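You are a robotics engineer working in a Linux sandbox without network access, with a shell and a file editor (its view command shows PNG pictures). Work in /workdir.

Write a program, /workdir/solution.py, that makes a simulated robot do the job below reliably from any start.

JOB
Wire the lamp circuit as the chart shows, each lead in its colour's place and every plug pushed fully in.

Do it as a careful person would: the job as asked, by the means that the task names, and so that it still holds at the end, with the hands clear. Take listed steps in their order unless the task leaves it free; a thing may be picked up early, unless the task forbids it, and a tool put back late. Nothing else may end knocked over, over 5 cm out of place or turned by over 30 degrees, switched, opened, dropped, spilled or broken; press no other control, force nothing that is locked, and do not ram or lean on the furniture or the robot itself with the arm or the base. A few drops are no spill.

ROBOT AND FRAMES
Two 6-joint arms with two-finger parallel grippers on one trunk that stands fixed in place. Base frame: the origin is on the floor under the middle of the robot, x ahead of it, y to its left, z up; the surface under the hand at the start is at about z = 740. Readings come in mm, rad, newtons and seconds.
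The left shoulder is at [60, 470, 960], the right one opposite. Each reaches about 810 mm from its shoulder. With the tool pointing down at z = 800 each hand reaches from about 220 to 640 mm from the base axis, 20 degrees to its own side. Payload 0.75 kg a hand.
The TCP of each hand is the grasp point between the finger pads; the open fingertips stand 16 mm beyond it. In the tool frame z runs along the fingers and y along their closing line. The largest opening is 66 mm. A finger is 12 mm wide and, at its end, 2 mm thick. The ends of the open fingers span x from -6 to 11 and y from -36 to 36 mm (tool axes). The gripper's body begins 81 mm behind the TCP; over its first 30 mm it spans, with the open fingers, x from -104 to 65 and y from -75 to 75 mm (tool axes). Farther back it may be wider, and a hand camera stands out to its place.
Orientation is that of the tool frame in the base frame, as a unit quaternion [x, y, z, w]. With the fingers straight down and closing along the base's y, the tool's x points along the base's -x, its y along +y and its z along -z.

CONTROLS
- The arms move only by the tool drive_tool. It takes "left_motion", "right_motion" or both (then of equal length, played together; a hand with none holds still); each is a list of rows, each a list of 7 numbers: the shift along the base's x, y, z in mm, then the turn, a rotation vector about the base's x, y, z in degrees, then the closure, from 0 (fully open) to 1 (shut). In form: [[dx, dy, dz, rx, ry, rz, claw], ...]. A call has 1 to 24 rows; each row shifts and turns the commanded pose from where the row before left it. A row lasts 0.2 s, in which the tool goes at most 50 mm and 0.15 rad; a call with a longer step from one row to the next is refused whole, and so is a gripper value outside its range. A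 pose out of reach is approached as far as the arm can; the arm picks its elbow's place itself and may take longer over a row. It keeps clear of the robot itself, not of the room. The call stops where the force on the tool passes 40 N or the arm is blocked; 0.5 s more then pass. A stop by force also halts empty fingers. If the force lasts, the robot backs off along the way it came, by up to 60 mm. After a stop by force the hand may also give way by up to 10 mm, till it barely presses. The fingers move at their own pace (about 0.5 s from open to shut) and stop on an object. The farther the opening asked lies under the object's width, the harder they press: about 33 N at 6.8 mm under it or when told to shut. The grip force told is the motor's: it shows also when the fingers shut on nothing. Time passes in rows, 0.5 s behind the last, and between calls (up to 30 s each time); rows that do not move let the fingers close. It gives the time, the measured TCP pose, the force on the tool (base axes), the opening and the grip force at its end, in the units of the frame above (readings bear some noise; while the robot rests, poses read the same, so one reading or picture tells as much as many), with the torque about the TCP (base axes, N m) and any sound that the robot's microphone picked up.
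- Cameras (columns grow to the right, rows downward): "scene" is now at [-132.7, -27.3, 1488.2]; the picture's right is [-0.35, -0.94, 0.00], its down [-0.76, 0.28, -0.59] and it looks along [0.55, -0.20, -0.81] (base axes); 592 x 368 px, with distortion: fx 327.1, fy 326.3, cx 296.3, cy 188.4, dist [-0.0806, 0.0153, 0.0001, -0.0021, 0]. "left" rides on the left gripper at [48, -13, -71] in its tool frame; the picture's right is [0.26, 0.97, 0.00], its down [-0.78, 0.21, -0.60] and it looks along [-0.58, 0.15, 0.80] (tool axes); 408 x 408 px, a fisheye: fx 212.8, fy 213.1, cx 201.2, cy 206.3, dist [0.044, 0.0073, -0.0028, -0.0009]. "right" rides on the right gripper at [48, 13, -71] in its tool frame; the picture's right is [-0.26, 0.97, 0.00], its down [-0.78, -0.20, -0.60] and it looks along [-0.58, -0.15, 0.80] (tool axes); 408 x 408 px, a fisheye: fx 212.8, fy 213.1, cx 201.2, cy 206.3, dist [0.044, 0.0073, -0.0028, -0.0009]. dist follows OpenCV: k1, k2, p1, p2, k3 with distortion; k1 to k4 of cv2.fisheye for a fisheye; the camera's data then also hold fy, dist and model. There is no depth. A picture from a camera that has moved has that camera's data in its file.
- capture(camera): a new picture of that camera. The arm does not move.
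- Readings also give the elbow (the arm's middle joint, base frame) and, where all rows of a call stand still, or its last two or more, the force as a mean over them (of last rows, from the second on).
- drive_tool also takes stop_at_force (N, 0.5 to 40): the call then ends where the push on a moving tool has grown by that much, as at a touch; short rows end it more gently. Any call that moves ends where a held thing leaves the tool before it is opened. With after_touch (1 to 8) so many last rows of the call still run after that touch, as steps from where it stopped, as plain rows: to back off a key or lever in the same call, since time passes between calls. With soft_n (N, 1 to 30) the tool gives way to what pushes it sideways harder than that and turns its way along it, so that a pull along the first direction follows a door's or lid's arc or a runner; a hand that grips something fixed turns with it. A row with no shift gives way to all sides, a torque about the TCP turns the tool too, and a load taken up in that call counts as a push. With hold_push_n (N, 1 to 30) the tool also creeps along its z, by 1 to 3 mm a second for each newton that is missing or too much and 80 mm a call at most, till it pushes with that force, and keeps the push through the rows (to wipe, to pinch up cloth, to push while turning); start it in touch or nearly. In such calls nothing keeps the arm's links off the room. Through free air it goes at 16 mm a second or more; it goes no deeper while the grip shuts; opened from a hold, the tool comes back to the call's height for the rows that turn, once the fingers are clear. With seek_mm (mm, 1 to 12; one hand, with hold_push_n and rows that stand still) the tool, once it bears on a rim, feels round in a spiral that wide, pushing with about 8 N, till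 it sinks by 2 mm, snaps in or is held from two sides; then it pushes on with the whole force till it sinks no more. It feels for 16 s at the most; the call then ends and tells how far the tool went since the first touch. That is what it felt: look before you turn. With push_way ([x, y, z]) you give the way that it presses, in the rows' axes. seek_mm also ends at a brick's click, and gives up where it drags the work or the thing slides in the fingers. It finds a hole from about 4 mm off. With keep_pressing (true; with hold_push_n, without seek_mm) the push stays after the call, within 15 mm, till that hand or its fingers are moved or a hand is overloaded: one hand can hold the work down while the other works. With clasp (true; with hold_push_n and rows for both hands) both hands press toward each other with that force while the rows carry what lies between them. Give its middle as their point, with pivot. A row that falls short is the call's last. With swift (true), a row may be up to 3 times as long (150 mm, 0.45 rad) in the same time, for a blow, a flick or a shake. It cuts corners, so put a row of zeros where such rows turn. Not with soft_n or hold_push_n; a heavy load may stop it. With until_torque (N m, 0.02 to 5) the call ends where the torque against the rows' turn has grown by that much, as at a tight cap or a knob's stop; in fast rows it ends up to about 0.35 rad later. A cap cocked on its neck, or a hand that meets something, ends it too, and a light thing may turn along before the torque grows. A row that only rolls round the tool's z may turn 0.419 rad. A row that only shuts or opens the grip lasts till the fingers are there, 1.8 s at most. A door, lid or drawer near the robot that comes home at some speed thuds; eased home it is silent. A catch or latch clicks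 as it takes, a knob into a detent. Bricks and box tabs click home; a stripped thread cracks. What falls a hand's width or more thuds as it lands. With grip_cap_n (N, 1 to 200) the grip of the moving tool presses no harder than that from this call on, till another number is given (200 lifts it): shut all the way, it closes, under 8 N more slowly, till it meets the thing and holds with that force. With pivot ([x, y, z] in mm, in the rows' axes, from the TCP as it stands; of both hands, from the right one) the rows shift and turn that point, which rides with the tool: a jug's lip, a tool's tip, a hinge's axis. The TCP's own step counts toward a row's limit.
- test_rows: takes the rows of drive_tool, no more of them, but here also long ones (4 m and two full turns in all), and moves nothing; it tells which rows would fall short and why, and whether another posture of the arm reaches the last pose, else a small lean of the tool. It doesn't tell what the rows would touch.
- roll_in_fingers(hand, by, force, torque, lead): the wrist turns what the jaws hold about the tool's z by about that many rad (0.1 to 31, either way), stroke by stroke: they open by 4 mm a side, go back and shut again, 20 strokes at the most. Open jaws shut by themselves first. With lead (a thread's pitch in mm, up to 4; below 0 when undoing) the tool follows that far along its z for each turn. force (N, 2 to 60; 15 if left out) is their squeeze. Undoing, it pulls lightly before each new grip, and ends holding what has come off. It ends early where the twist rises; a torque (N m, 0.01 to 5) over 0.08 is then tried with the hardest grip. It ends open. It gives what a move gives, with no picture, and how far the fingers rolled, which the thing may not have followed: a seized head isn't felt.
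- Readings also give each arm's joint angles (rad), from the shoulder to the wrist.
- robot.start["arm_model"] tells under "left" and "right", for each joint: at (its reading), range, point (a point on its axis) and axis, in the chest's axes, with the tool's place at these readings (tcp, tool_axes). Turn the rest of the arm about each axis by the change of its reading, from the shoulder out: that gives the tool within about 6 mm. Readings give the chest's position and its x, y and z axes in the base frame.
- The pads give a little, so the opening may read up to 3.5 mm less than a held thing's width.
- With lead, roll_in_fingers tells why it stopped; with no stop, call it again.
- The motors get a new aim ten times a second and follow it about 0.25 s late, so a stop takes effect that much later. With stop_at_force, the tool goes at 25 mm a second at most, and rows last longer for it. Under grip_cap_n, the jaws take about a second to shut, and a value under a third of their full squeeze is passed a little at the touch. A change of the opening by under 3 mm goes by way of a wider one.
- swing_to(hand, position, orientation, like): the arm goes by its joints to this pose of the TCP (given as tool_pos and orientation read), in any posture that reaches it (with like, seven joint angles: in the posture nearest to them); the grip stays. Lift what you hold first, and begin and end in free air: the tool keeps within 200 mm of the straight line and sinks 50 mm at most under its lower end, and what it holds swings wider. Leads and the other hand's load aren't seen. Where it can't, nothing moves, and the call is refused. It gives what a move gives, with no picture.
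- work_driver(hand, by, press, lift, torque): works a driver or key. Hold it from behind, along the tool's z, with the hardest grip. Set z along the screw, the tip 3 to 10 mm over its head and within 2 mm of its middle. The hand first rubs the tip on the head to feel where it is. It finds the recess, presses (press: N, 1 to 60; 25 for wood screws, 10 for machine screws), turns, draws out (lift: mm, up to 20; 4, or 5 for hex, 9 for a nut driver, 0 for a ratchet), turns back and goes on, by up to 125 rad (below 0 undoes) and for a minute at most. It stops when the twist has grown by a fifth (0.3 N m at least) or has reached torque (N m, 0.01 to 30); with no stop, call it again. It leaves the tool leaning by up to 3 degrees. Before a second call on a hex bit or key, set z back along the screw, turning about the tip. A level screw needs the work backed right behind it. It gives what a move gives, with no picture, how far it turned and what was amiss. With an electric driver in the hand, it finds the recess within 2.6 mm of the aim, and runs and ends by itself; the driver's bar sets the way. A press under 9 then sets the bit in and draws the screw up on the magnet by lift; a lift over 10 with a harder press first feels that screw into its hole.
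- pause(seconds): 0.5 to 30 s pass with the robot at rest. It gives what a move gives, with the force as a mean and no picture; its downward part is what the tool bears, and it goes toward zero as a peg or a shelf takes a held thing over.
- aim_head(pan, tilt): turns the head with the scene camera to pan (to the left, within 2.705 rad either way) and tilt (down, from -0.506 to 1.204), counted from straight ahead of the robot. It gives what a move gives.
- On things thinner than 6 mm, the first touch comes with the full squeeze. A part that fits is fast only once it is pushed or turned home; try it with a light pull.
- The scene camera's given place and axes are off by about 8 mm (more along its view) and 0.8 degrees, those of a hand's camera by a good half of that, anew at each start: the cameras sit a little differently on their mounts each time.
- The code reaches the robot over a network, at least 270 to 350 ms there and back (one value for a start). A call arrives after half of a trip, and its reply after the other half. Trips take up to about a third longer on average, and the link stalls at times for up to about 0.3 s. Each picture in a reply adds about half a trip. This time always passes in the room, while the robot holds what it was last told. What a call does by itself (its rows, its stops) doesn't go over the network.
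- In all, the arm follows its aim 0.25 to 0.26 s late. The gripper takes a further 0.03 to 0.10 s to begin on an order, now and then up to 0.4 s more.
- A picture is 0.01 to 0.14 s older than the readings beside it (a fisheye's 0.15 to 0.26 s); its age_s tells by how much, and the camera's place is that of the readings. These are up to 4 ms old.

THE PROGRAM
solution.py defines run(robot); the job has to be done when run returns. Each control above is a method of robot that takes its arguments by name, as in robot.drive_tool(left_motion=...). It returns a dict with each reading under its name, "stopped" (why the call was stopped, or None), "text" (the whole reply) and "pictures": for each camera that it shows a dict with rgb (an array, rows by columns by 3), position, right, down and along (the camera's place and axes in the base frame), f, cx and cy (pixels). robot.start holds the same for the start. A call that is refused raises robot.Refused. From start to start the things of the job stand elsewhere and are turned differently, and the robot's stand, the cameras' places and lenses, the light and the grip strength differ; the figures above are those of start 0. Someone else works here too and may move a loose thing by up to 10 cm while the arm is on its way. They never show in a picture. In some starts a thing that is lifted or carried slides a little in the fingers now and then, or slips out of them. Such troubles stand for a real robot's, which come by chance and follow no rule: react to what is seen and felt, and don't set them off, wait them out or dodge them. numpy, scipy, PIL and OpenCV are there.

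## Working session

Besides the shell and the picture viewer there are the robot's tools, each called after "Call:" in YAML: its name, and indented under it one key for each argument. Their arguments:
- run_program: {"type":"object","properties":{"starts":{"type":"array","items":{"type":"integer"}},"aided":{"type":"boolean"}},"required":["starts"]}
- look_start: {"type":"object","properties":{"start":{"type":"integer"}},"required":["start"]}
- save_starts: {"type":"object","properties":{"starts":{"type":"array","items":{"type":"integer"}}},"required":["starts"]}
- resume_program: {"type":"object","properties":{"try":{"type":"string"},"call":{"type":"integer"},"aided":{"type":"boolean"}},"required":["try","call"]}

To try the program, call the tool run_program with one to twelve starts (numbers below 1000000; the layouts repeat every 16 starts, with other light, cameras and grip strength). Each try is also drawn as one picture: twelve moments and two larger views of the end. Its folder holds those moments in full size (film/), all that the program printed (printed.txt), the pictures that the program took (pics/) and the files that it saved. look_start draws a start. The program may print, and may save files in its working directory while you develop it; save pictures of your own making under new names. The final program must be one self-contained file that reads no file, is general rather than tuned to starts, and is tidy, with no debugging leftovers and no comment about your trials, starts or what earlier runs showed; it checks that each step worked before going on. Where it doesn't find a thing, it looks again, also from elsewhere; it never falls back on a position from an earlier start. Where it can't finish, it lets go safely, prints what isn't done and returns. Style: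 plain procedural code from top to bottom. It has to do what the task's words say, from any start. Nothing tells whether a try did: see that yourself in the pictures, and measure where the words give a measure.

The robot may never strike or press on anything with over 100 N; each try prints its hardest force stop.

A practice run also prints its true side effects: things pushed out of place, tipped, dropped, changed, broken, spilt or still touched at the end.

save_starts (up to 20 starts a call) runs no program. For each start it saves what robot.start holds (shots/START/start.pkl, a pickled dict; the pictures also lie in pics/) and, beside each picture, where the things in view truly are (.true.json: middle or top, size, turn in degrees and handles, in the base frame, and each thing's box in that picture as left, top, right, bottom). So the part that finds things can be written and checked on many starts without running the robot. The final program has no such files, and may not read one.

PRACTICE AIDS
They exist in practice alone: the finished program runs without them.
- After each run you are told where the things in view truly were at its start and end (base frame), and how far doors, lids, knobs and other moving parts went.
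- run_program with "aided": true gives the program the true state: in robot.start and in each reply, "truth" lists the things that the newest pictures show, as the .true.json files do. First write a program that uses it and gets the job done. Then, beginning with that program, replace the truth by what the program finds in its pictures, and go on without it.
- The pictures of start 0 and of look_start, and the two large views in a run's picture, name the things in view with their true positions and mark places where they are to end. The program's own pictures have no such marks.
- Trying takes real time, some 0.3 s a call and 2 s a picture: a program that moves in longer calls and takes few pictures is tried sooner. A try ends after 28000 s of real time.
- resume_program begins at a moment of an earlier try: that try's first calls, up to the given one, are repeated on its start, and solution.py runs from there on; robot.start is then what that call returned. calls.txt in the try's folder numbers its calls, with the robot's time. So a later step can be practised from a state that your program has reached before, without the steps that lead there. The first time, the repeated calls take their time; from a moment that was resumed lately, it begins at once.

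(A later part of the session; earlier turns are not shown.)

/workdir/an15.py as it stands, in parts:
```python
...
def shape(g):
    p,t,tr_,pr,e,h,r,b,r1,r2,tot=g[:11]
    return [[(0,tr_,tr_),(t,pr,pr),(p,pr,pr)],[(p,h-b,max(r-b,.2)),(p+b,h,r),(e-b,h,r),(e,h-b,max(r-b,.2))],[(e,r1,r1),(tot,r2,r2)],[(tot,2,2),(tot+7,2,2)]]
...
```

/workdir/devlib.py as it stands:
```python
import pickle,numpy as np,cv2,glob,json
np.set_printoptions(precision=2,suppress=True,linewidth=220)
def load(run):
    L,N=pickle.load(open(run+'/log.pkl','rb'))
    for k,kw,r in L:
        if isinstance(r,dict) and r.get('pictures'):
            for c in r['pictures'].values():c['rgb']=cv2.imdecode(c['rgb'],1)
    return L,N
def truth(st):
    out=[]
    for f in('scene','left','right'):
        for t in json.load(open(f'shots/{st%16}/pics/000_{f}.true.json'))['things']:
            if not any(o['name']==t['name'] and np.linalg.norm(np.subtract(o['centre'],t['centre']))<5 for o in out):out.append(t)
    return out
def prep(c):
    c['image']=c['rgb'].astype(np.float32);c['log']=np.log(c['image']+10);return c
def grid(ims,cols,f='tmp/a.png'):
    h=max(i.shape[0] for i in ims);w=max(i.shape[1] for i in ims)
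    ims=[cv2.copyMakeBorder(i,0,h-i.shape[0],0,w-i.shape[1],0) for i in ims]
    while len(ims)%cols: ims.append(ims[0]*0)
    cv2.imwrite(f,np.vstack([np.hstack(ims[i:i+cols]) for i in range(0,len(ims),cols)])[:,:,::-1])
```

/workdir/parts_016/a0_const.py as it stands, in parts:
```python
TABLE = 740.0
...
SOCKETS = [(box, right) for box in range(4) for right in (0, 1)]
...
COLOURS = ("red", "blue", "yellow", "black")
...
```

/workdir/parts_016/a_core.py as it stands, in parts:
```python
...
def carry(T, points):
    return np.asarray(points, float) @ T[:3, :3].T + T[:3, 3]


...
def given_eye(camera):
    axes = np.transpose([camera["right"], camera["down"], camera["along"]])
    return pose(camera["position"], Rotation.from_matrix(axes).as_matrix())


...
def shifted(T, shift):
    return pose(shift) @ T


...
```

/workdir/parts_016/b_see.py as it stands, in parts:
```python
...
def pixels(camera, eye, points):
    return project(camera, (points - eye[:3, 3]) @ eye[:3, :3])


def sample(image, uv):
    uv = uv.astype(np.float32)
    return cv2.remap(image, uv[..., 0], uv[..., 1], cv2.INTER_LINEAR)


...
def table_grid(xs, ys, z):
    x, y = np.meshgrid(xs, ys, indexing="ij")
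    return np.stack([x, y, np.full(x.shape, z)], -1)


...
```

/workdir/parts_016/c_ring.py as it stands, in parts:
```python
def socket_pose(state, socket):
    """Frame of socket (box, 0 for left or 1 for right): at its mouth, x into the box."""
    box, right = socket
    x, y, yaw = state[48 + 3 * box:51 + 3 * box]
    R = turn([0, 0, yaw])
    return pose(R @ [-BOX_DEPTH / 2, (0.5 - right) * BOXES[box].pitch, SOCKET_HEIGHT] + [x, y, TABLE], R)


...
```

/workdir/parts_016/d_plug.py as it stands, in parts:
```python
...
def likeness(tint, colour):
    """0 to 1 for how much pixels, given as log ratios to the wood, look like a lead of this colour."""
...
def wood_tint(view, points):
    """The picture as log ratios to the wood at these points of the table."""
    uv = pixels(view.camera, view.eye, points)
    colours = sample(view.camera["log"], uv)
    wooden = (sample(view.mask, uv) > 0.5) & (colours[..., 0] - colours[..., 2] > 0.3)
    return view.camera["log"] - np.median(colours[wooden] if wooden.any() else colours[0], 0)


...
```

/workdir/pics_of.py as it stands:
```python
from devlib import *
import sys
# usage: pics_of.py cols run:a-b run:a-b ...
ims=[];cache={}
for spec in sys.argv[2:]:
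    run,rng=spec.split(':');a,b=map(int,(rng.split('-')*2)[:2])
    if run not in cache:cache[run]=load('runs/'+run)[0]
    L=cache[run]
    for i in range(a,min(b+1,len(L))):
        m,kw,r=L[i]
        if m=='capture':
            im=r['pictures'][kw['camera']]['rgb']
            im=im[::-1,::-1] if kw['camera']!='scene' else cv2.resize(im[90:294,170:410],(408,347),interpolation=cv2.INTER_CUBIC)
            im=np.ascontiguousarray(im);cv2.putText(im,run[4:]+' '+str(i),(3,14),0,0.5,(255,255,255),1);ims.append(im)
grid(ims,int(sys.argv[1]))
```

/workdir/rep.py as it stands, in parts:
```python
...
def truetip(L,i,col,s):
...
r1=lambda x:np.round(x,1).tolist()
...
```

```bash
cd /workdir && cat pokes.py; echo ------; cat res.py; echo -----; cat rep.py; echo ----; cat an32.py; ls *.py
```

```text
from rep import *
for spec in sys.argv[1:]:
    run,n0=spec.split(':');L,N=load('runs/'+run);n=-1;print(spec)
    for i,t,k in N:
        if t=='plan':n+=1;col,s=k['colour'],k['socket'];seen=0;runs=[];hs=[];pu=[]
        if n!=int(n0):continue
        if t=='way':print(' ',k['arm'],gr(k['grip']))
        if t=='look':last=i;seen+=s in k['seen'];mt=k['mount'];est=socket_pose(k['state'],s)[:2,3]
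        if t=='run':runs.append(k['e']);rot=k['rot']
        if t=='held':hs.append(k['share'])
        if t=='stage':st=k['step']
        if t=='push':pu.append('%.0f/%.0f'%(k['depth'],k['felt']))
        if t=='poke':
            tt=truetip(L,last,col,s);print('  ',last,'at',r1(k['at']),'true',tt and r1(tt[0]),'est',r1(est),'seen',seen,'step',round(st),'held %.2f'%min(hs),'e3',r1(runs[-2]),'rot',r1(rot*57),' '.join(pu[:5]),k['went_in']);seen=0;hs=[];pu=[]
    print('  mount',mt[:3,3])
------
from rep import *
for run in sys.argv[1:]:
    L,N=load('runs/'+run);n=-1;out=[];mv=0
    for i,t,k in N:
        if t=='plan':n+=1;p=(n,i,k['colour'],k['socket']);pk=0;arm='-';seat=0;asd='*'*k['aside']
        if t=='aim':arm=k['arm'][0]
        if t=='poke':pk+=1
        if t=='survey':mv=max(mv,np.linalg.norm(k['moved'],axis=1).max())
        if t=='seat':seat+=1
        if t=='result':
            tt=truetip(L,i,*p[2:]);g='' if tt is None or k['result'] not in('in','short','back','back?') or 16.5-tt[0][0]<1.1 else ' gap%.0f'%(16.5-tt[0][0])
            out.append('%d:%d %s%d%d%s%s %s%s%s%s'%(p[0],p[1],p[2][:3],*p[3],arm,asd,k['result'],'(%d)'%pk if pk>1 else '','+'*seat,g))
    print(run,len(L),'mv%.0f'%mv,'snaps',sum('heard' in r and 'snap' in r['heard'] for m,kw,r in L if isinstance(r,dict)),{r['heard'] for m,kw,r in L if isinstance(r,dict) and 'heard' in r}-{'snap'} or '',' | '.join(out))
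-----
from devlib import *
from sol import *
import sys
NM=('switch box','battery supply','ammeter','lamp box')
def tr(L,i):
    for j in range(i,-1,-1):
        if isinstance(L[j][2],dict) and L[j][2].get('truth'): return L[j][2]['truth']
def truetip(L,i,col,s):
    T=tr(L,i)
    if T is None: return None
    T=T['things'] if isinstance(T,dict) else T
    b=[t for t in T if t['name']==NM[s[0]]];P=[t for t in T if t['name']==col+' banana plug']
    if not b or not P:return None
    st=np.zeros(60);st[48+3*s[0]:51+3*s[0]]=b[0]['centre'][:2]+[np.radians(b[0]['yaw']+90)];F=socket_pose(st,s)
    p=min(P,key=lambda t:np.linalg.norm(F[:3,3]-[25,0,0]-t['centre']));h=np.radians(p['yaw']+90)
    return carry(np.linalg.inv(F),p['centre']+29.5*np.array([np.cos(h),np.sin(h),0])).round(1),p['yaw']-b[0]['yaw'],b[0]['centre'][:2]+[b[0]['yaw']+90]
def relsock(L,i,col,s):
    t=truetip(L,i,col,s)
    return '' if t is None else 'true tip %s yaw %d box %s'%t
r1=lambda x:np.round(x,1).tolist()
ph=lambda p:None if p is None else r1(np.r_[middle(p),np.degrees(heading_of(p))])
gr=lambda g:(round(np.degrees(np.arcsin(g[0,2]))),-g[0,3])
if __name__=='__main__':
    L,N=load('runs/'+sys.argv[1]);want=[int(a) for a in sys.argv[2:]];n=-1;col=None
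    for i,tag,k in N:
        if tag=='plan':n+=1;col,s=k['colour'],k['socket']
        if n not in want:continue
        if tag=='plan':print('==',n,i,col,s,k['aside'],ph(k['plug']))
        elif tag=='aim':print(' aim',k['arm'],k['way'] and (gr(k['way'][0]),ph(k['way'][1])))
        elif tag=='way':print(' way',k['arm'],gr(k['grip']),ph(k['place']))
        elif tag=='look':print('  look',i,k['seen'],r1(socket_pose(k['state'],s)[:2,3]),relsock(L,i,col,s) if k['held'] is not None or k['tool'][2,3]>780 else '')
        elif tag=='hover':print(' hover',ph(k['plug']),np.round(k['crowd'],3).tolist())
        elif tag=='down':print(' down',r1(k['e']),r1(k['rot']*57.3),r1(k['f']))
        elif tag=='fit':print(' fit %.2f'%k['share'],ph(k['plug']),np.round(k['crowd'],3).tolist())
        elif tag=='shut':print(' shut',k['width'],r1(k['held'][:3,3]))
        elif tag=='held':print(' held %.2f'%k['share'],r1((np.linalg.inv(k['before'])@k['held'])[:3,3]),r1(gap(np.linalg.inv(k['before'])@k['held'],np.eye(4))[3:]*57.3))
        elif tag=='run':print(' run',k['before'],r1(k['e']),r1(k['f']),r1(k['rot']*57.3) if k['before']<1 else '')
        elif tag=='push':print(' push d%.1f f%.1f'%(k['depth'],k['felt']),r1(k['side']),r1(k['f']),L[i][2]['stopped'] or '')
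        elif tag=='seat':print(' seat %.2f bare %.1f'%(k['share'],k['bare']),ph(k['plug']),r1(k['off']*[1,1,1,57,57,57]))
        elif tag=='regrip':print(' regrip',r1(k['off']*[1,1,1,57,57,57]))
        elif tag=='survey':print(' survey',i,r1(k['moved'].ravel()))
        else:print(' ',tag,i,{a:(np.round(b,2).tolist() if isinstance(b,(np.ndarray,float)) else b) for a,b in k.items()})
----
from rep import *
def view_at(L,N,i):
    k=[k for j,t,k in N if j==i and t=='look'][0]
    cam=prep(L[i][2]['pictures'][k['arm']]);w=SimpleNamespace(state=k['state'],seated=k['seated'])
    v=SimpleNamespace(camera=cam,eye=k['eye'],mask=free_view(cam,k['mount'],k['width']))
    return w,v,k
if __name__=='__main__':
  for spec in sys.argv[1:]:
    run,i,col=spec.split(':');L,N=load('runs/'+run);w,v,k=view_at(L,N,int(i));view=bare_table(w,v)
    for guess, score in spot_plugs(view, col, view.eye[0, 3] + [-130, 210], view.eye[1, 3] + [-190, 190]):
        guesses = guess, lying(*middle(guess)[:2], heading_of(guess) + np.pi)
        plug, share = best_fit(view, view.eye, col, guesses, LYING_SPREAD)
        axis = pixels(view.camera, view.eye, carry(plug, np.linspace([-12, 0, 0], [-55, 0, 0], 8)))
        print(spec,ph(guess),'%.2f'%score,ph(plug),'%.2f'%share,sample(view.mask, axis[None]))
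an1.py
an10.py
an11.py
an12.py
an13.py
an14.py
an15.py
an16.py
an17.py
an18.py
an19.py
an2.py
an20.py
an21.py
an22.py
an23.py
an24.py
an25.py
an26.py
an27.py
an28.py
an29.py
an3.py
an30.py
an31.py
an32.py
an4.py
an5.py
an6.py
an7.py
an8.py
an9.py
box_moves.py
calls.py
devlib.py
exp_head.py
fin.py
fing.py
fit0.py
held_pics.py
lib0.py
mont.py
pics_of.py
pokes.py
rep.py
res.py
sol.py
solution.py
t1.py
```

```bash
cd /workdir && python3 res.py 016_start1 016_start2 016_start3 016_start5 016_start8 016_start9 016_start10 016_start11 016_start12 016_start13 016_start14 016_start15; ls runs/016_start1 runs/016_start1/film | head -40
```

```text
016_start1 417 mv15 snaps 8  0:36 red01l in | 1:71 red10l moved | 2:91 blu21r in | 3:128 blu30r in | 4:163 yel00l in | 5:200 bla31r in | 6:235 red10l in(2) | 7:289 yel20l* moved | 8:307 bla11l in(3) | 9:381 yel20l in
016_start2 401 mv9 snaps 8  0:40 red01l in | 1:75 red10l in | 2:110 blu21r in | 3:146 blu30r in | 4:184 yel00l in | 5:225 bla31r in(2) | 6:283 yel20l* moved | 7:307 bla11l moved | 8:328 yel20l in | 9:365 bla11l in
016_start3 426 mv6 snaps 8  0:32 red01l in | 1:70 red10l in(5) | 2:188 blu21r in | 3:225 blu30r in | 4:263 yel00l in | 5:299 bla31r in | 6:334 yel20r* moved | 7:353 bla11r in | 8:390 yel20r in
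016_start5 364 mv7 snaps 8  0:34 red01l in | 1:69 red10l in | 2:104 blu21r in | 3:141 blu30r in(2)+ | 4:209 yel00l in | 5:247 bla31r in | 6:290 bla11l in | 7:326 yel20l in
016_start8 403 mv6 snaps 8  0:34 red01l in | 1:75 red10l in | 2:112 blu21r in(2) | 3:170 blu30r in | 4:205 yel00l in+ | 5:257 bla11l in | 6:293 yel20l missed | 7:319 bla31r in | 8:354 yel20l in+
016_start9 388 mv4 snaps 8  0:36 red01l in | 1:73 red10l in(3) | 2:144 blu21l no way | 3:149 blu30r in | 4:186 yel00l in | 5:226 bla31r in | 6:261 blu21r in | 7:298 yel20l* moved | 8:317 bla11l in | 9:352 yel20l in
016_start10 393 mv8 snaps 8  0:36 red01l in | 1:74 red10l in(2) | 2:132 blu21r in(2) | 3:190 blu30r in | 4:226 yel00l in | 5:267 bla11r in(2) | 6:320 yel20r in | 7:356 bla31r in
016_start11 393 mv7 snaps 7  0:34 red01l in | 1:72 red10l in(2) | 2:126 blu21l in | 3:166 blu30r in | 4:200 yel00l in | 5:235 bla31r in | 6:270 yel20l in | 7:307 bla11l no way | 8:312 bla11l no way | 9:317 bla11l* no way | 10:322 bla11l no way | 11:327 bla11l no way | 12:332 bla11l* no way | 13:337 bla11l no way | 14:342 bla11l no way | 15:347 bla11l* no way | 16:352 bla11l no way | 17:357 bla11l no way | 18:362 bla11l* no way | 19:367 bla11l no way | 20:372 bla11l no way | 21:377 bla11l* no way | 22:382 bla11l no way | 23:387 bla11l no way
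016_start12 370 mv10 snaps 8  0:32 red01l in | 1:74 red10l in(2) | 2:130 blu21l in | 3:165 blu30r in | 4:201 yel00l in | 5:244 bla31r in | 6:279 yel20l* moved | 7:297 bla11l in | 8:333 yel20l in
016_start13 341 mv9 snaps 8  0:36 red01l in | 1:73 red10l in | 2:107 blu21r in | 3:142 blu30r in | 4:177 yel00l in | 5:213 bla31r in | 6:248 yel20r in | 7:285 bla11l in(2)
016_start14 470 mv8 snaps 8  0:36 red01l in | 1:75 red10l no way | 2:80 blu21r in | 3:116 blu30r in | 4:153 yel00l in | 5:190 bla31r in(2) | 6:243 red10l in(7) | 7:395 yel20r in | 8:433 bla11r in
016_start15 668 mv4 snaps 8  0:38 red01l in | 1:76 red10r in | 2:111 blu21r in | 3:146 blu30r in | 4:185 yel00l missed(8) | 5:339 bla31r in | 6:375 yel00l in(3)+ | 7:457 yel20r* moved | 8:476 bla11r moved | 9:499 yel20r moved | 10:520 yel20r in(2) | 11:575 bla11r missed | 12:614 bla11r* moved | 13:633 bla11r in
runs/016_start1:
calls.txt
film
film.png
log.pkl
pics
printed.txt
solution.py

runs/016_start1/film:
00_0s.png
01_40s.png
02_71s.png
03_105s.png
04_144s.png
05_195s.png
06_234s.png
07_303s.png
08_414s.png
09_509s.png
10_550s.png
11_599s.png
```

```bash
cd /workdir && cat > an33.py <<'E'
from rep import *
import glob
rows=[]
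for run in sorted(glob.glob('runs/016_*')+glob.glob('runs/015_*')):
    L,N=load(run)
    for i,t,k in N:
        if t=='plan':col,s=k['colour'],k['socket'];np_=0
        if t=='aim':arm=k['arm']
        if t=='look':last=i
        if t=='stage':st=k['step']
        if t=='poke':
            tt=truetip(L,last,col,s);np_+=1
            if tt: rows.append((run[5:],col,s,arm,np_,k['at'],tt[0],k['went_in'],st))
import collections
ok=np.array([r[7] for r in rows]);at=np.array([r[5] for r in rows]);tt=np.array([r[6] for r in rows]);first=np.array([r[4]==1 for r in rows])
print(len(rows),ok.mean(),ok[first].mean())
for name,m in(('ok',ok&first),('miss',~ok&first)):
    print(name,m.sum(),'at',at[m].mean(0).round(2),at[m].std(0).round(2),'true',tt[m].mean(0).round(2),tt[m].std(0).round(2))
for z in np.arange(-2,2,.5):
    m=(at[:,1]>=z)&(at[:,1]<z+.5)&(abs(at[:,0])<1);print('at z',z,m.sum(),ok[m].mean().round(2) if m.any() else '')
for y in np.arange(-2,2,.5):
    m=(at[:,0]>=y)&(at[:,0]<y+.5)&(abs(at[:,1])<1.2);print('at y',y,m.sum(),ok[m].mean().round(2) if m.any() else '')
for r in rows:
    if not r[7]:print(r[0],r[1],r[2],r[3][0],r[4],r1(r[5]),r1(r[6]),round(r[8]))
for c in COLOURS:
  for a in('left','right'):
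    m=np.array([r[1]==c and r[3]==a for r in rows])&first
    if m.any():print(c,a,m.sum(),ok[m].mean().round(2),'at',at[m].mean(0).round(2),'true',tt[m].mean(0).round(2))
E
python3 an33.py
```

```text
238 0.6596638655462185 0.7453416149068323
ok 120 at [-0.18 -0.42] [0.72 0.75] true [-1.54 -0.17  0.57] [1.46 0.9  1.44]
miss 41 at [ 0.11 -1.07] [1.24 1.21] true [-0.66  0.03 -1.49] [1.29 1.33 1.68]
at z -2.0 9 0.44
at z -1.5 28 0.61
at z -1.0 43 0.7
at z -0.5 47 0.81
at z 0.0 32 0.75
at z 0.5 12 0.83
at z 1.0 4 0.5
at z 1.5 2 1.0
at y -2.0 5 1.0
at y -1.5 9 0.89
at y -1.0 35 0.77
at y -0.5 50 0.78
at y 0.0 42 0.67
at y 0.5 22 0.77
at y 1.0 9 0.67
at y 1.5 1 0.0
015_start0 red (1, 0) l 1 [0.3, -0.3] [-0.4, 0.9, -1.0] -6
015_start0 red (1, 0) l 2 [-0.2, -0.8] [-2.4, 0.3, 0.0] -6
015_start0 blue (3, 0) r 1 [-0.3, -1.6] [-0.5, -0.5, -1.0] 2
015_start0 black (1, 1) r 1 [1.2, -1.2] [1.6, 1.4, -2.0] 6
015_start0 black (1, 1) r 2 [0.8, -0.7] [0.6, 0.8, -1.0] 6
015_start0 black (3, 1) r 1 [-0.8, -1.8] [-1.5, -1.0, 0.0] 2
015_start0 black (3, 1) r 2 [0.1, -0.8] [-0.5, 0.0, 0.0] 2
015_start1 black (3, 1) r 1 [-0.4, 0.5] [0.5, -0.2, 0.0] 8
015_start1 black (3, 1) r 2 [0.2, 0.0] [-0.6, 0.2, 0.0] 8
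015_start1 black (3, 1) r 3 [-0.4, -1.4] [-0.5, -0.8, -1.0] 8
015_start1 black (3, 1) r 4 [0.6, -0.2] [0.4, 0.3, 0.0] 8
015_start15 red (1, 0) r 1 [0.3, -1.9] [-1.5, 1.5, -3.0] 8
015_start15 red (1, 0) r 2 [-0.4, -1.1] [-1.5, 0.5, -2.0] 6
015_start2 red (1, 0) l 1 [-0.2, -1.2] [-0.5, -1.0, -1.0] -10
015_start2 blue (2, 1) r 1 [-1.7, -1.8] [-2.5, -1.0, -2.0] 10
015_start2 black (1, 1) l 1 [0.9, -3.9] [-0.5, 1.5, -3.0] -12
015_start2 black (1, 1) l 2 [-0.0, -0.8] [0.5, 0.5, -1.0] -8
015_start2 black (1, 1) l 3 [0.5, -2.2] [-0.5, 0.5, -2.0] -12
015_start2 black (1, 1) l 4 [1.6, -4.5] [-0.5, 1.5, -4.0] -12
015_start2 black (1, 1) l 5 [-0.3, 0.1] [1.5, -0.5, -1.0] -8
015_start2 black (1, 1) l 6 [1.8, -2.4] [-0.5, 2.5, -2.0] -12
015_start2 black (1, 1) l 7 [0.6, -1.0] [0.5, 1.5, -2.0] -8
015_start2 black (1, 1) l 1 [1.1, -2.8] [0.5, 1.0, -5.0] -10
015_start2 black (1, 1) l 2 [0.5, -2.0] [0.5, 0.5, -2.0] -8
015_start2 black (1, 1) l 3 [-0.5, -0.5] [1.5, -0.5, -1.0] -8
015_start2 black (1, 1) l 4 [0.4, -2.0] [0.5, 1.5, -4.0] -8
015_start3 blue (2, 1) r 1 [0.2, -0.9] [0.9, 0.8, -3.0] 0
015_start3 blue (2, 1) r 2 [0.1, -0.3] [1.9, 0.8, -7.0] 2
015_start3 blue (2, 1) r 3 [0.0, 1.3] [1.0, 0.3, -8.0] 2
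015_start3 blue (2, 1) r 4 [-4.1, -2.5] [-2.8, -3.5, -4.0] 6
015_start4 red (1, 0) l 1 [0.3, -0.7] [-1.4, -0.6, -1.0] -8
015_start4 yellow (0, 0) l 1 [-0.6, -0.4] [-2.5, -1.0, 3.0] -8
015_start4 black (3, 1) r 1 [0.1, -0.8] [-0.5, 0.5, 0.0] 6
015_start4 yellow (2, 0) r 1 [0.9, 0.2] [0.9, 1.1, -1.0] 6
015_start4 black (1, 1) l 1 [-0.9, -0.6] [0.3, -1.1, -2.0] -6
015_start4 black (1, 1) l 2 [-0.1, 0.6] [0.3, -0.1, 0.0] -6
015_start4 black (1, 1) l 3 [0.2, -0.3] [0.3, -0.1, 1.0] -6
015_start4 black (1, 1) l 4 [1.5, 0.5] [0.2, 1.4, -1.0] -6
015_start6 red (0, 1) l 1 [-0.0, -0.9] [-0.4, -1.2, 1.0] -6
015_start6 blue (2, 1) r 1 [1.5, 0.0] [0.5, 2.0, 0.0] 10
015_start6 black (1, 1) r 1 [1.1, -0.5] [0.5, 1.0, -1.0] 6
015_start7 red (1, 0) l 1 [-0.7, 0.1] [-0.5, -1.0, 0.0] -6
015_start7 blue (3, 0) r 1 [-1.0, -1.8] [-0.5, -1.0, -1.0] 4
015_start7 black (1, 1) r 1 [-3.2, -3.5] [-2.5, -3.0, -3.0] 6
016_start1 red (1, 0) l 1 [0.6, -2.1] [-1.5, 0.0, -2.0] -2
016_start1 black (1, 1) l 1 [0.4, -0.8] [0.5, 0.0, 0.0] -4
016_start1 black (1, 1) l 2 [-0.9, -0.8] [0.5, -1.0, -2.0] -2
016_start10 red (1, 0) l 1 [0.0, -0.6] [0.5, 0.0, -1.0] -8
016_start10 blue (2, 1) r 1 [-1.1, -0.3] [-0.5, -1.5, -4.0] 4
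016_start10 black (1, 1) r 1 [-0.3, -1.3] [-1.5, 1.0, -2.0] 8
016_start11 red (1, 0) l 1 [0.7, -1.4] [-2.3, 0.8, -1.0] -6
016_start12 red (1, 0) l 1 [-0.6, -1.1] [-1.5, -1.0, -1.0] -2
016_start13 black (1, 1) l 1 [-0.2, 0.3] [0.5, -0.5, -2.0] -4
016_start14 black (3, 1) r 1 [-1.1, -2.4] [-0.5, -1.0, 0.0] 0
016_start14 red (1, 0) l 1 [0.2, 0.3] [1.5, 1.0, -1.0] -2
016_start14 red (1, 0) l 2 [-2.6, -1.0] [0.5, -2.0, -1.0] -4
016_start14 red (1, 0) l 3 [-0.8, 0.1] [0.5, 0.0, 0.0] -2
016_start14 red (1, 0) l 4 [-1.2, -1.9] [-0.5, -1.0, -1.0] -2
016_start14 red (1, 0) l 5 [-1.5, -1.6] [-0.5, -1.0, -1.0] -2
016_start14 red (1, 0) l 6 [-0.4, -1.1] [-0.5, 0.5, 0.0] -4
016_start15 yellow (0, 0) l 1 [4.8, -4.3] [-4.5, 4.0, -1.0] -16
016_start15 yellow (0, 0) l 2 [3.2, -2.7] [-4.5, 3.0, 0.0] -16
016_start15 yellow (0, 0) l 3 [2.1, -2.1] [-3.5, 2.0, -1.0] -16
016_start15 yellow (0, 0) l 4 [3.7, -3.3] [-4.5, 3.5, -3.0] -16
016_start15 yellow (0, 0) l 5 [2.6, -2.2] [-3.5, 2.0, -1.0] -16
016_start15 yellow (0, 0) l 6 [2.4, -1.2] [-4.5, 2.5, 1.0] -16
016_start15 yellow (0, 0) l 7 [4.3, -3.5] [-5.5, 4.5, -1.0] -16
016_start15 yellow (0, 0) l 8 [4.8, -3.5] [-5.5, 4.5, -1.0] -16
016_start15 yellow (0, 0) l 1 [2.9, -2.5] [-2.5, 2.5, -1.0] -14
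016_start15 yellow (0, 0) l 2 [2.6, -1.7] [-2.5, 2.0, 0.0] -16
016_start15 yellow (2, 0) r 1 [-0.0, 0.6] [-0.9, -0.2, -2.0] 4
016_start15 black (1, 1) r 1 [-0.1, -2.0] [-0.5, -0.5, -6.0] 4
016_start2 black (3, 1) r 1 [0.2, -0.5] [0.3, -1.6, -2.0] 14
016_start3 red (1, 0) l 1 [-0.8, -1.1] [-0.5, -1.5, -1.0] -4
016_start3 red (1, 0) l 2 [0.9, -0.5] [0.5, 0.5, -2.0] -4
016_start3 red (1, 0) l 3 [-0.5, -1.3] [-1.5, -0.5, -1.0] -4
016_start3 red (1, 0) l 4 [-0.3, -0.2] [-0.5, -0.5, 0.0] -4
016_start5 blue (3, 0) r 1 [0.1, -0.4] [-3.2, -1.4, -6.0] 8
016_start8 blue (2, 1) r 1 [-0.1, 1.4] [-0.1, 0.4, -1.0] 6
016_start9 red (1, 0) l 1 [1.0, -0.2] [-0.5, 1.5, -1.0] -10
016_start9 red (1, 0) l 2 [0.3, -1.0] [-0.5, 0.0, -1.0] -12
red left 38 0.68 at [ 0.12 -0.44] true [-1.04 -0.16  0.05]
red right 2 0.5 at [-0.08 -1.17] true [-1.   0.5 -2. ]
blue left 2 1.0 at [-0.5  -0.77] true [-2.   -0.25  0.  ]
blue right 38 0.79 at [-0.38 -0.44] true [-1.41 -0.18  0.  ]
yellow left 30 0.9 at [ 0.31 -0.79] true [-3.01  0.28  1.13]
yellow right 11 0.82 at [-0.21 -0.4 ] true [-2.01 -0.13  0.82]
black left 11 0.55 at [ 0.13 -0.95] true [ 0.21  0.17 -1.27]
black right 29 0.66 at [-0.48 -0.62] true [-0.1  -0.54 -0.66]
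```

```bash
cd /workdir && cat calls.py; python3 calls.py 016_start15 42-50 left; python3 calls.py 016_start15 484-492 right; python3 - <<'E'
from rep import *
L,N=load('runs/016_start15')
print(L[47][2]['text'][:900]); print(L[489][2]['text'][:900])
E
```

```text
from rep import *
L,N=load('runs/'+sys.argv[1]);a,b=map(int,sys.argv[2].split('-'));arm=sys.argv[3]
for i in range(a,b+1):
    m,kw,r=L[i]
    rows=kw.get(arm+'_motion')
    s=''
    if rows is not None:s='n%d sum %s cl %.2f'%(len(rows),r1(np.sum(rows,0)[:6]),rows[-1][6])
    if isinstance(r,str):print(i,m,r);continue
    print(i,m[:5],s,'|',r1(r.get(arm+'_tool_pos',[0])),np.round(r.get(arm+'_joint angles',[0]),2).tolist(),r1(r.get(arm+'_wrist_force',[0])),r.get(arm+'_gripper_width'),r.get('stopped') or '')
    if len(sys.argv)>4:print('    ',r['text'][:int(sys.argv[4])].replace('\n',' / '))
42 drive n2 sum [4.6, 2.5, -14.6, 0.0, 0.0, 0.0] cl 0.62 | [351.9, 134.1, 772.0] [0.95, 0.51, 0.0, 1.95, -0.49, 0.45, 1.0] [0.6, -0.3, 2.6] 25.5 
43 captu  | [0] [0] [0] None 
44 drive n1 sum [2.4, -0.8, -9.2, 0.0, 0.0, 0.0] cl 0.62 | [351.3, 136.7, 760.5] [0.94, 0.54, 0.0, 1.95, -0.51, 0.43, 1.02] [-2.7, 2.7, 2.7] 25.5 
45 drive n1 sum [3.2, -2.5, -5.7, 0.0, 0.0, 0.0] cl 0.62 | [353.1, 136.3, 756.7] [0.94, 0.55, 0.0, 1.94, -0.5, 0.43, 1.02] [-11.1, 10.8, 14.6] 25.8 
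46 captu  | [0] [0] [0] None 
47 drive n4 sum [0, 0, 0, 0, 0, 0] cl 1.00 | [356.1, 138.2, 756.9] [0.93, 0.56, 0.0, 1.93, -0.5, 0.44, 1.01] [0.9, -0.9, 1.0] 11.0 stopped in row 1 (left hand): the force on the tool passed its limit at 40 N (the readings are from after the stop); the commanded pose is now the measured one
48 drive n9 sum [-21.9, -30.8, 50.6, 0.4, -2.1, 20.7] cl 1.00 | [336.8, 107.5, 810.3] [1.07, 0.51, 0.0, 1.78, -0.51, 0.78, 1.43] [-0.7, 0.2, 1.2] 11.0 
49 captu  | [0] [0] [0] None 
50 drive n3 sum [-4.7, -16.2, 2.7, -0.9, 2.4, -1.8] cl 1.00 | [325.8, 92.6, 809.8] [1.09, 0.52, 0.0, 1.74, -0.44, 0.8, 1.35] [-3.3, 5.3, 1.3] 11.0 
484 drive n2 sum [2.7, -1.1, -13.0, 0.0, 0.0, 0.0] cl 0.62 | [326.9, -130.2, 773.0] [1.06, 0.6, 0.0, 1.77, -0.48, 0.84, 1.79] [0.6, 1.2, 2.5] 24.6 
485 captu  | [0] [0] [0] None 
486 drive n1 sum [3.3, -1.7, -9.0, 0.0, 0.0, 0.0] cl 0.62 | [329.2, -131.7, 764.4] [1.06, 0.61, 0.0, 1.78, -0.49, 0.82, 1.8] [1.1, 1.9, 2.1] 24.6 
487 drive n1 sum [2.1, -0.6, -7.2, 0.0, 0.0, 0.0] cl 0.62 | [330.1, -132.3, 758.6] [1.06, 0.63, 0.0, 1.78, -0.5, 0.8, 1.81] [-2.3, -2.2, 7.0] 24.6 
488 captu  | [0] [0] [0] None 
489 drive n4 sum [0, 0, 0, 0, 0, 0] cl 1.00 | [330.8, -131.4, 758.7] [1.06, 0.63, 0.0, 1.78, -0.5, 0.8, 1.82] [-0.9, -0.9, 1.1] 11.4 stopped in row 1 (right hand): the force on the tool passed its limit at 40 N (the readings are from after the stop); the commanded pose is now the measured one
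490 drive n8 sum [33.2, 74.3, 11.1, 0.1, 1.8, 23.5] cl 1.00 | [360.9, -58.2, 768.1] [1.05, 0.74, 0.0, 1.49, -0.39, 0.83, 1.28] [-3.0, -4.2, 1.3] 10.9 
491 drive n1 sum [-0.3, -2.8, -3.9, 0.0, 0.0, 0.0] cl 1.00 | [361.9, -56.8, 767.0] [1.05, 0.74, 0.0, 1.49, -0.39, 0.81, 1.28] [1.5, 2.6, 2.3] 10.9 
492 drive n2 sum [-1.4, -4.5, -9.8, 0.0, 0.0, 0.0] cl 1.00 | [363.0, -57.3, 764.8] [1.05, 0.74, 0.0, 1.51, -0.41, 0.79, 1.3] [-0.8, 0.2, 7.9] 10.9 
time_s: 87.4
left_tool_pos: [356.1, 138.2, 756.9]
left_orientation: [0.175, 0.97, -0.015, 0.166]
left_wrist_force: [0.9, -0.9, 1.0]
left_mean force: [-11.07, 11.41, 16.01]
left_moment: [0.08, -0.05, 0.0]
left_gripper_width: 11.0
left_finger_force: 26.4
left_joint angles: [0.934, 0.555, 0.0, 1.932, -0.503, 0.436, 1.011]
left_elbow: [184.5, 302.9, 1182.0]
right_tool_pos: [297.0, -451.0, 1011.7]
right_orientation: [-0.006, 1.0, 0.008, -0.016]
right_wrist_force: [0.3, -0.7, 0.6]
right_mean force: [-0.33, -0.27, -0.28]
right_moment: [0.02, -0.02, -0.03]
right_gripper_width: 65.6
right_finger_force: 0.2
right_joint angles: [0.066, -0.367, 0.0, 2.105, 0.017, 1.433, 0.051]
right_elbow: [5.8, -474.1, 1264.0]
left joints allow a turn about the tool's z of: [4.014, -1.92]
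chest position: [-0.1, -0.2, 960.0]
chest axes: [[1.0, 0.0, 0.0], [0.0, 1.0, 0.0], [0.0, 0.0, 1.0]]
head pan, tilt: [0.002, 0.85
time_s: 651.4
left_tool_pos: [296.4, 449.3, 1003.8]
left_orientation: [-0.003, 1.0, 0.017, -0.003]
left_wrist_force: [-0.1, -0.9, 0.1]
left_mean force: [0.2, -0.14, -0.03]
left_moment: [0.03, -0.02, 0.01]
left_gripper_width: 25.0
left_finger_force: 0.1
left_joint angles: [0.117, -0.377, 0.0, 2.14, -0.035, 1.389, 0.127]
left_elbow: [6.0, 475.7, 1260.5]
right_tool_pos: [330.8, -131.4, 758.7]
right_orientation: [0.194, 0.965, -0.051, 0.168]
right_wrist_force: [-0.9, -0.9, 1.1]
right_mean force: [-3.38, -3.3, 7.96]
right_moment: [0.11, -0.08, -0.02]
right_gripper_width: 11.4
right_finger_force: 26.3
right_joint angles: [1.056, 0.628, 0.0, 1.775, -0.501, 0.798, 1.817]
right_elbow: [170.0, -275.0, 1168.4]
right joints allow a turn about the tool's z of: [1.222, -4.887]
chest position: [-0.1, -0.2, 960.0]
chest axes: [[1.0, 0.0, 0.0], [0.0, 1.0, 0.0], [0.0, 0.0, 1.0]]
head pan, tilt: [0.002, 0.
```

```bash
cd /workdir && python3 rep.py 016_start11 7 9; python3 an32.py 016_start11:310:black 016_start11:311:black; python3 pics_of.py 3 016_start11:306-312
```

```text
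== 7 307 black (1, 1) False [416.5, 54.8, 746.0, -10.0]
 aim left ((30, np.float64(35.0)), None)
  look 309 [(1, 1)] [433.4, 135.9] true tip [  4.4 -85.3 -36. ] yaw -11 box [490.0, 161.0, 3.0]
 hover None []
  result 309 {'result': 'no way'}
 survey 312 [2.5, -0.8, -4.5, -2.7, 0.6, 0.8, -0.6, 4.1]
== 9 317 black (1, 1) True [416.5, 54.8, 746.0, -10.0]
 aim left ((32, np.float64(36.0)), [376.5, 126.8, 746.0, 0.0])
  look 319 [(1, 1)] [433.4, 136.0] true tip [  4.4 -85.3 -36. ] yaw -11 box [490.0, 161.0, 3.0]
 hover None []
  result 319 {'result': 'no way'}
 survey 322 [2.5, -0.8, -4.5, -2.8, 0.6, 0.8, -0.6, 4.1]Traceback (most recent call last):
  File "/workdir/an32.py", line 9, in <module>
    run,i,col=spec.split(':');L,N=load('runs/'+run);w,v,k=view_at(L,N,int(i));view=bare_table(w,v)
                                                          ~~~~~~~^^^^^^^^^^^^
  File "/workdir/an32.py", line 3, in view_at
    k=[k for j,t,k in N if j==i and t=='look'][0]
      ~~~~~~~~~~~~~~~~~~~~~~~~~~~~~~~~~~~~~~~~^^^
IndexError: list index out of range
```

```bash
cd /workdir && python3 an32.py 016_start11:309:black 016_start11:319:black; python3 pics_of.py 3 016_start11:305-320
```

```text
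016_start11:309:black [414.5, 54.4, 746.0, -10.0] 1.26 [415.1, 54.6, 744.9, -7.1] 0.99 [[0. 1. 1. 1. 1. 1. 1. 1.]]
016_start11:309:black [522.5, 78.4, 746.0, 10.0] 0.91 [522.5, 78.4, 746.0, 10.0] 0.00 [[1. 1. 1. 1. 1. 1. 1. 1.]]
016_start11:309:black [362.0, 61.9, 746.0, 170.0] 0.86 [365.7, 60.5, 741.1, 173.8] 0.43 [[0. 1. 1. 1. 1. 1. 1. 1.]]
016_start11:309:black [459.5, 73.9, 746.0, -180.0] 0.79 [459.0, 74.1, 746.0, 179.4] 0.10 [[1. 1. 1. 1. 1. 1. 1. 1.]]
016_start11:319:black [413.1, 55.2, 746.0, -10.0] 1.27 [415.3, 54.8, 744.8, -7.2] 0.99 [[0. 1. 1. 1. 1. 1. 1. 1.]]
016_start11:319:black [363.6, 62.7, 746.0, 170.0] 0.89 [364.7, 64.9, 745.9, -6.2] 0.31 [[1. 1. 1. 1. 1. 1. 0. 0.]]
016_start11:319:black [456.6, 73.2, 746.0, -180.0] 0.65 [458.7, 73.6, 746.4, 178.8] 0.10 [[1. 1. 1. 1. 1. 1. 1. 1.]]
016_start11:319:black [521.1, 79.2, 746.0, 10.0] 0.59 [521.1, 79.2, 746.0, 10.0] 0.00 [[1. 1. 1. 1. 1. 1. 1. 1.]]
```

View /workdir/tmp/a.png

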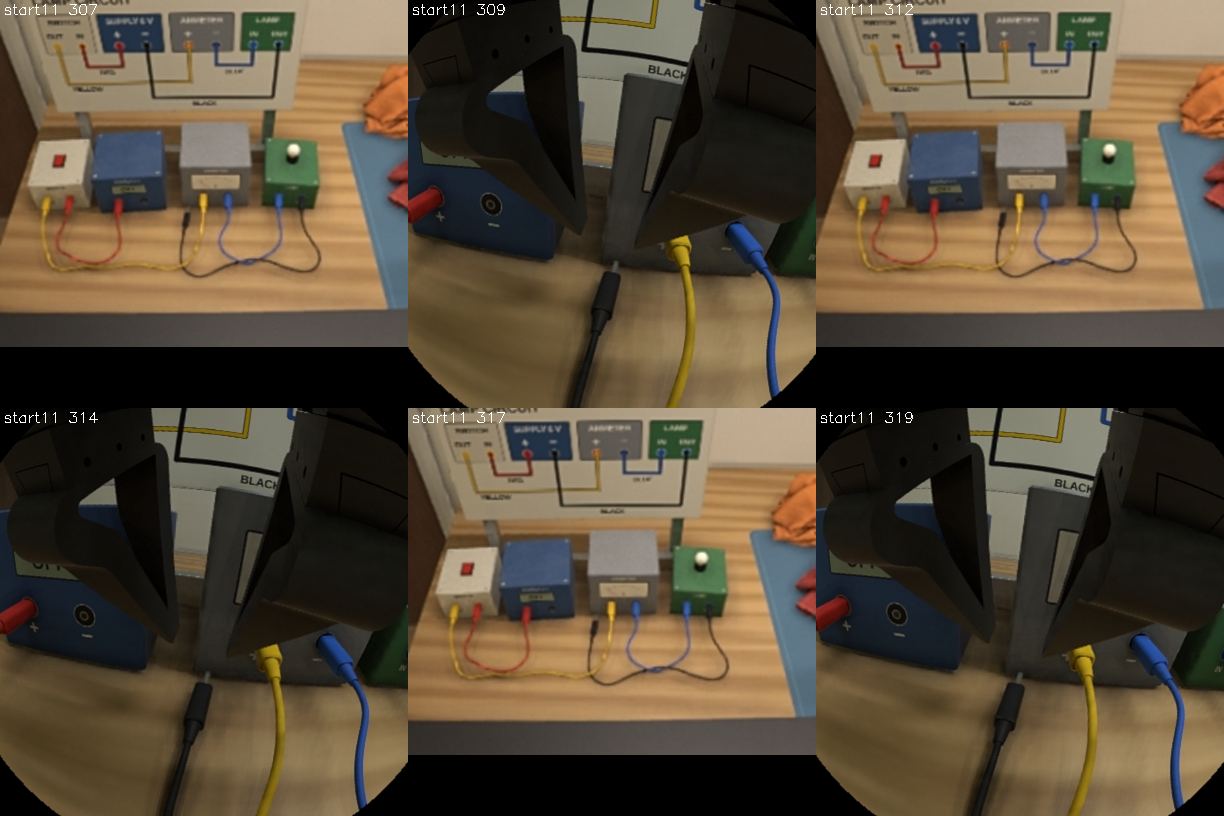

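```bash
cd /workdir && cat devlib.py; cat > an34.py <<'E'
from rep import *
import glob,collections
C=collections.Counter();H=[]
for run in sorted(glob.glob('runs/016_*')+glob.glob('runs/015_*')):
    L,N=load(run)
    for i,t,k in N:
        if t=='plan':col,s=k['colour'],k['socket'];seen=[];n=0
        if t=='shut':seen=[]
        if t=='look' and k['held'] is not None:seen.append(int(s in k['seen']))
        if t=='held':H.append((k['share'],run[5:],i,col))
        if t=='poke':
            n+=1;C[sum(seen)]+=1
            if sum(seen)<2:print(run,i,col,s,n,seen,k['went_in'])
            seen=[]
print(C)
h=np.array([x[0] for x in H]);print(np.histogram(h,np.arange(0,1.05,.05))[0])
E
python3 an34.py
```

```text
import pickle,numpy as np,cv2,glob,json
np.set_printoptions(precision=2,suppress=True,linewidth=220)
def load(run):
    L,N=pickle.load(open(run+'/log.pkl','rb'))
    for k,kw,r in L:
        if isinstance(r,dict) and r.get('pictures'):
            for c in r['pictures'].values():c['rgb']=cv2.imdecode(c['rgb'],1)
    return L,N
def truth(st):
    out=[]
    for f in('scene','left','right'):
        for t in json.load(open(f'shots/{st%16}/pics/000_{f}.true.json'))['things']:
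            if not any(o['name']==t['name'] and np.linalg.norm(np.subtract(o['centre'],t['centre']))<5 for o in out):out.append(t)
    return out
def prep(c):
    c['image']=c['rgb'].astype(np.float32);c['log']=np.log(c['image']+10);return c
def grid(ims,cols,f='tmp/a.png'):
    h=max(i.shape[0] for i in ims);w=max(i.shape[1] for i in ims)
    ims=[cv2.copyMakeBorder(i,0,h-i.shape[0],0,w-i.shape[1],0) for i in ims]
    while len(ims)%cols: ims.append(ims[0]*0)
    cv2.imwrite(f,np.vstack([np.hstack(ims[i:i+cols]) for i in range(0,len(ims),cols)])[:,:,::-1])
runs/015_start15 73 red (0, 1) 1 [0, 0, 0, 0, 0, 0, 0] True
runs/015_start15 352 yellow (0, 0) 1 [0, 0, 0, 0, 0, 0, 0] True
runs/015_start2 143 red (1, 0) 2 [0, 0, 0, 0, 0, 0, 0] True
runs/015_start2 266 yellow (0, 0) 1 [0, 0, 0, 0, 0, 0, 0] True
runs/015_start2 314 black (3, 1) 1 [0, 0, 0, 0, 0, 0, 0] True
runs/015_start2 385 blue (2, 1) 2 [0, 0, 0, 0, 0, 0, 0] True
runs/015_start2 501 black (1, 1) 1 [0, 0, 0, 0, 0, 0, 0] False
runs/015_start2 522 black (1, 1) 2 [0, 0, 0, 0, 0, 0, 0] False
runs/015_start2 543 black (1, 1) 3 [0, 0, 0, 0, 0, 0, 0] False
runs/015_start2 564 black (1, 1) 4 [0, 0, 0, 0, 0, 0, 0] False
runs/015_start2 585 black (1, 1) 5 [0, 0, 0, 0, 0, 0, 0] False
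runs/015_start2 606 black (1, 1) 6 [0, 0, 0, 0, 0, 0, 0] False
runs/015_start2 627 black (1, 1) 7 [0, 0, 0, 0, 0, 0, 0] False
runs/015_start2 667 black (1, 1) 1 [0, 0, 0, 0, 0, 0, 0] False
runs/015_start2 688 black (1, 1) 2 [0, 0, 0, 0, 0, 0, 0] False
runs/015_start2 709 black (1, 1) 3 [0, 0, 0, 0, 0, 0, 0] False
runs/015_start2 730 black (1, 1) 4 [0, 0, 0, 0, 0, 0, 0] False
runs/015_start3 156 blue (2, 1) 1 [1, 0, 0, 0, 0, 0, 0] False
runs/015_start3 177 blue (2, 1) 2 [0, 0, 0, 0, 0, 0, 0] False
runs/015_start6 157 blue (2, 1) 2 [0, 0, 0, 0, 0, 0, 0] True
runs/015_start6 210 blue (3, 0) 1 [0, 0, 0, 0, 0, 0, 0] True
runs/015_start6 321 black (3, 1) 1 [0, 0, 0, 0, 0, 0, 0] True
runs/015_start6 441 yellow (2, 0) 1 [0, 0, 0, 0, 0, 0, 0] True
runs/015_start6 488 black (1, 1) 1 [0, 0, 0, 0, 0, 0, 0] False
runs/015_start6 513 black (1, 1) 2 [0, 0, 0, 0, 0, 0, 0] True
Counter({6: 96, 5: 71, 0: 24, 3: 16, 7: 13, 4: 9, 2: 6, 8: 2, 1: 1})
[  0   0   0   0   0   1   0   0   9  16  31 100 191 260 222 155 101  66  45  14]
```

```bash
cd /workdir && cat > an35.py <<'E'
from rep import *
import glob,collections
def stuck_in(state,view,socket,colour):
    frame=socket_pose(state,socket)
    tint=wood_tint(view,table_grid(np.arange(280,420,5),np.arange(-200,200,5),TABLE))
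    grid=carry(frame,table_grid(np.arange(-30,-5,2.),np.arange(-14,14.1,1),0))
    like=likeness(sample(tint,pixels(view.camera,view.eye,grid)),colour).mean(0)
    like=np.convolve(like,np.ones(5)/5,'valid')
    return like.max(),like.max()-like.min()
CH={(0,0):'yellow',(0,1):'red',(1,0):'red',(1,1):'black',(2,0):'yellow',(2,1):'blue',(3,0):'blue',(3,1):'black'}
R=collections.defaultdict(list)
for run in sorted(glob.glob('runs/016_*')+glob.glob('runs/015_*')):
    L,N=load(run)
    for i,t,k in N:
        if t=='survey':
            cam=prep(L[i][2]['pictures']['scene'])
            v=SimpleNamespace(camera=cam,eye=shifted(given_eye(cam),np.r_[k['offset'],0]),mask=np.ones(cam['image'].shape[:2],np.float32))
            for s in SOCKETS:
                R[s,s in k['seated']].append((*stuck_in(k['state'],v,s,CH[s]),run[5:],i))
for key in sorted(R):
    a=np.array([r[:2] for r in R[key]]);print(key,len(a),np.percentile(a[:,0],[0,2,10,50,90,98,100]).round(2),np.percentile(a[:,1],[0,2,10,50,90,98,100]).round(2), (min if key[1] else max)(R[key])[2:])
E
python3 an35.py
```

```text
((0, 0), False) 102 [0.   0.   0.   0.   0.   0.07 0.08] [0.   0.   0.   0.   0.   0.07 0.08] ('016_start12', 165)
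((0, 0), True) 163 [0.88 0.93 1.   1.   1.   1.   1.  ] [0.88 0.93 0.99 1.   1.   1.   1.  ] ('016_start1', 200)
((0, 1), False) 20 [0. 0. 0. 0. 0. 0. 0.] [0. 0. 0. 0. 0. 0. 0.] ('016_start9', 36)
((0, 1), True) 245 [0.75 0.96 0.99 1.   1.   1.   1.  ] [0.75 0.96 0.99 1.   1.   1.   1.  ] ('016_start1', 200)
((1, 0), False) 75 [0. 0. 0. 0. 1. 1. 1.] [0. 0. 0. 0. 1. 1. 1.] ('015_start15', 704)
((1, 0), True) 190 [0.81 0.95 0.98 1.   1.   1.   1.  ] [0.81 0.95 0.98 1.   1.   1.   1.  ] ('015_start1', 611)
((1, 1), False) 226 [0.48 0.53 0.65 0.75 0.87 0.95 0.97] [0.03 0.06 0.09 0.16 0.23 0.28 0.31] ('016_start12', 165)
((1, 1), True) 39 [0.98 1.   1.   1.   1.   1.   1.  ] [0.23 0.24 0.25 0.43 0.49 0.55 0.57] ('015_start1', 611)
((2, 0), False) 168 [0. 0. 0. 0. 0. 0. 0.] [0. 0. 0. 0. 0. 0. 0.] ('016_start9', 352)
((2, 0), True) 97 [0.01 0.99 1.   1.   1.   1.   1.  ] [0.01 0.91 0.98 1.   1.   1.   1.  ] ('015_start1', 611)
((2, 1), False) 68 [0. 0. 0. 0. 0. 0. 0.] [0. 0. 0. 0. 0. 0. 0.] ('016_start9', 261)
((2, 1), True) 197 [0.   0.98 0.99 1.   1.   1.   1.  ] [0.   0.95 0.97 1.   1.   1.   1.  ] ('015_start1', 611)
((3, 0), False) 80 [0.   0.   0.   0.01 0.05 0.06 0.07] [0.   0.   0.   0.01 0.05 0.06 0.07] ('015_start4', 201)
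((3, 0), True) 185 [0.   0.98 1.   1.   1.   1.   1.  ] [0.   0.8  0.89 0.99 1.   1.   1.  ] ('015_start1', 611)
((3, 1), False) 128 [0.62 0.68 0.72 0.84 1.   1.   1.  ] [0.06 0.07 0.09 0.22 0.34 0.4  0.41] ('016_start8', 112)
((3, 1), True) 137 [0.41 0.99 1.   1.   1.   1.   1.  ] [0.   0.01 0.08 0.23 0.5  0.53 0.6 ] ('015_start1', 611)
```

```bash
cd /workdir && cat > an35.py <<'E'
from rep import *
import glob,collections
def stuck_in(state,view,socket,colour):
    frame=socket_pose(state,socket)
    tint=wood_tint(view,table_grid(np.arange(280,420,5),np.arange(-200,200,5),TABLE))
    out=[]
    for a,b in((-30,-5),(-26,-12),(-44,-30),(-50,-36)):
        grid=carry(frame,table_grid(np.arange(a,b,2.),np.arange(-20,20.1,1),0))
        t=sample(tint,pixels(view.camera,view.eye,grid))
        like=-t.mean((0,2))
        like=np.convolve(like,np.ones(5)/5,'valid')
        out.append((like[10:-10]-np.maximum(like[:-20],like[20:])).max())
    return out
CH={(1,1):'black',(3,1):'black'}
R=collections.defaultdict(list)
for run in sorted(glob.glob('runs/016_*')+glob.glob('runs/015_*')):
    L,N=load(run)
    for i,t,k in N:
        if t=='survey' and (run[5:],i)!=('015_start1',611):
            cam=prep(L[i][2]['pictures']['scene'])
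            v=SimpleNamespace(camera=cam,eye=shifted(given_eye(cam),np.r_[k['offset'],0]),mask=np.ones(cam['image'].shape[:2],np.float32))
            for s in CH:
                R[s,s in k['seated']].append((*stuck_in(k['state'],v,s,CH[s]),run[5:],i))
for key in sorted(R):
    a=np.array([r[:4] for r in R[key]]);print(key,len(a))
    for j in range(4):print('   ',np.percentile(a[:,j],[0,2,10,50,90,98,100]).round(2),(min if key[1] else max)(R[key],key=lambda r:r[j])[4:])
E
python3 an35.py
```

```text
((1, 1), False) 226
    [-0.03 -0.02 -0.01 -0.    0.01  0.03  0.04] ('016_start12', 297)
    [-0.01 -0.01 -0.01  0.    0.02  0.03  0.04] ('015_start4', 476)
    [-0.03 -0.02 -0.02 -0.    0.01  0.02  0.03] ('016_start12', 32)
    [-0.03 -0.02 -0.01 -0.01  0.    0.01  0.03] ('016_start12', 32)
((1, 1), True) 38
    [0.03 0.05 0.07 0.12 0.19 0.28 0.31] ('016_start8', 402)
    [0.01 0.02 0.04 0.09 0.21 0.31 0.33] ('016_start10', 356)
    [0.3  0.3  0.34 0.39 0.54 0.63 0.68] ('016_start10', 320)
    [0.23 0.25 0.27 0.35 0.55 0.61 0.61] ('016_start10', 320)
((3, 1), False) 128
    [-0.09 -0.08 -0.05  0.07  0.12  0.19  0.2 ] ('015_start4', 86)
    [-0.08 -0.06 -0.02  0.02  0.1   0.17  0.18] ('015_start4', 86)
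    [-0.03 -0.03 -0.02 -0.01  0.01  0.01  0.02] ('016_start1', 200)
    [-0.03 -0.03 -0.02 -0.01  0.    0.01  0.02] ('016_start5', 141)
((3, 1), True) 136
    [0.03 0.04 0.05 0.22 0.39 0.42 0.47] ('016_start9', 387)
    [0.01 0.02 0.05 0.17 0.36 0.38 0.39] ('016_start9', 298)
    [0.02 0.02 0.3  0.4  0.53 0.56 0.59] ('016_start12', 297)
    [0.02 0.02 0.27 0.33 0.5  0.6  0.65] ('016_start12', 297)
```

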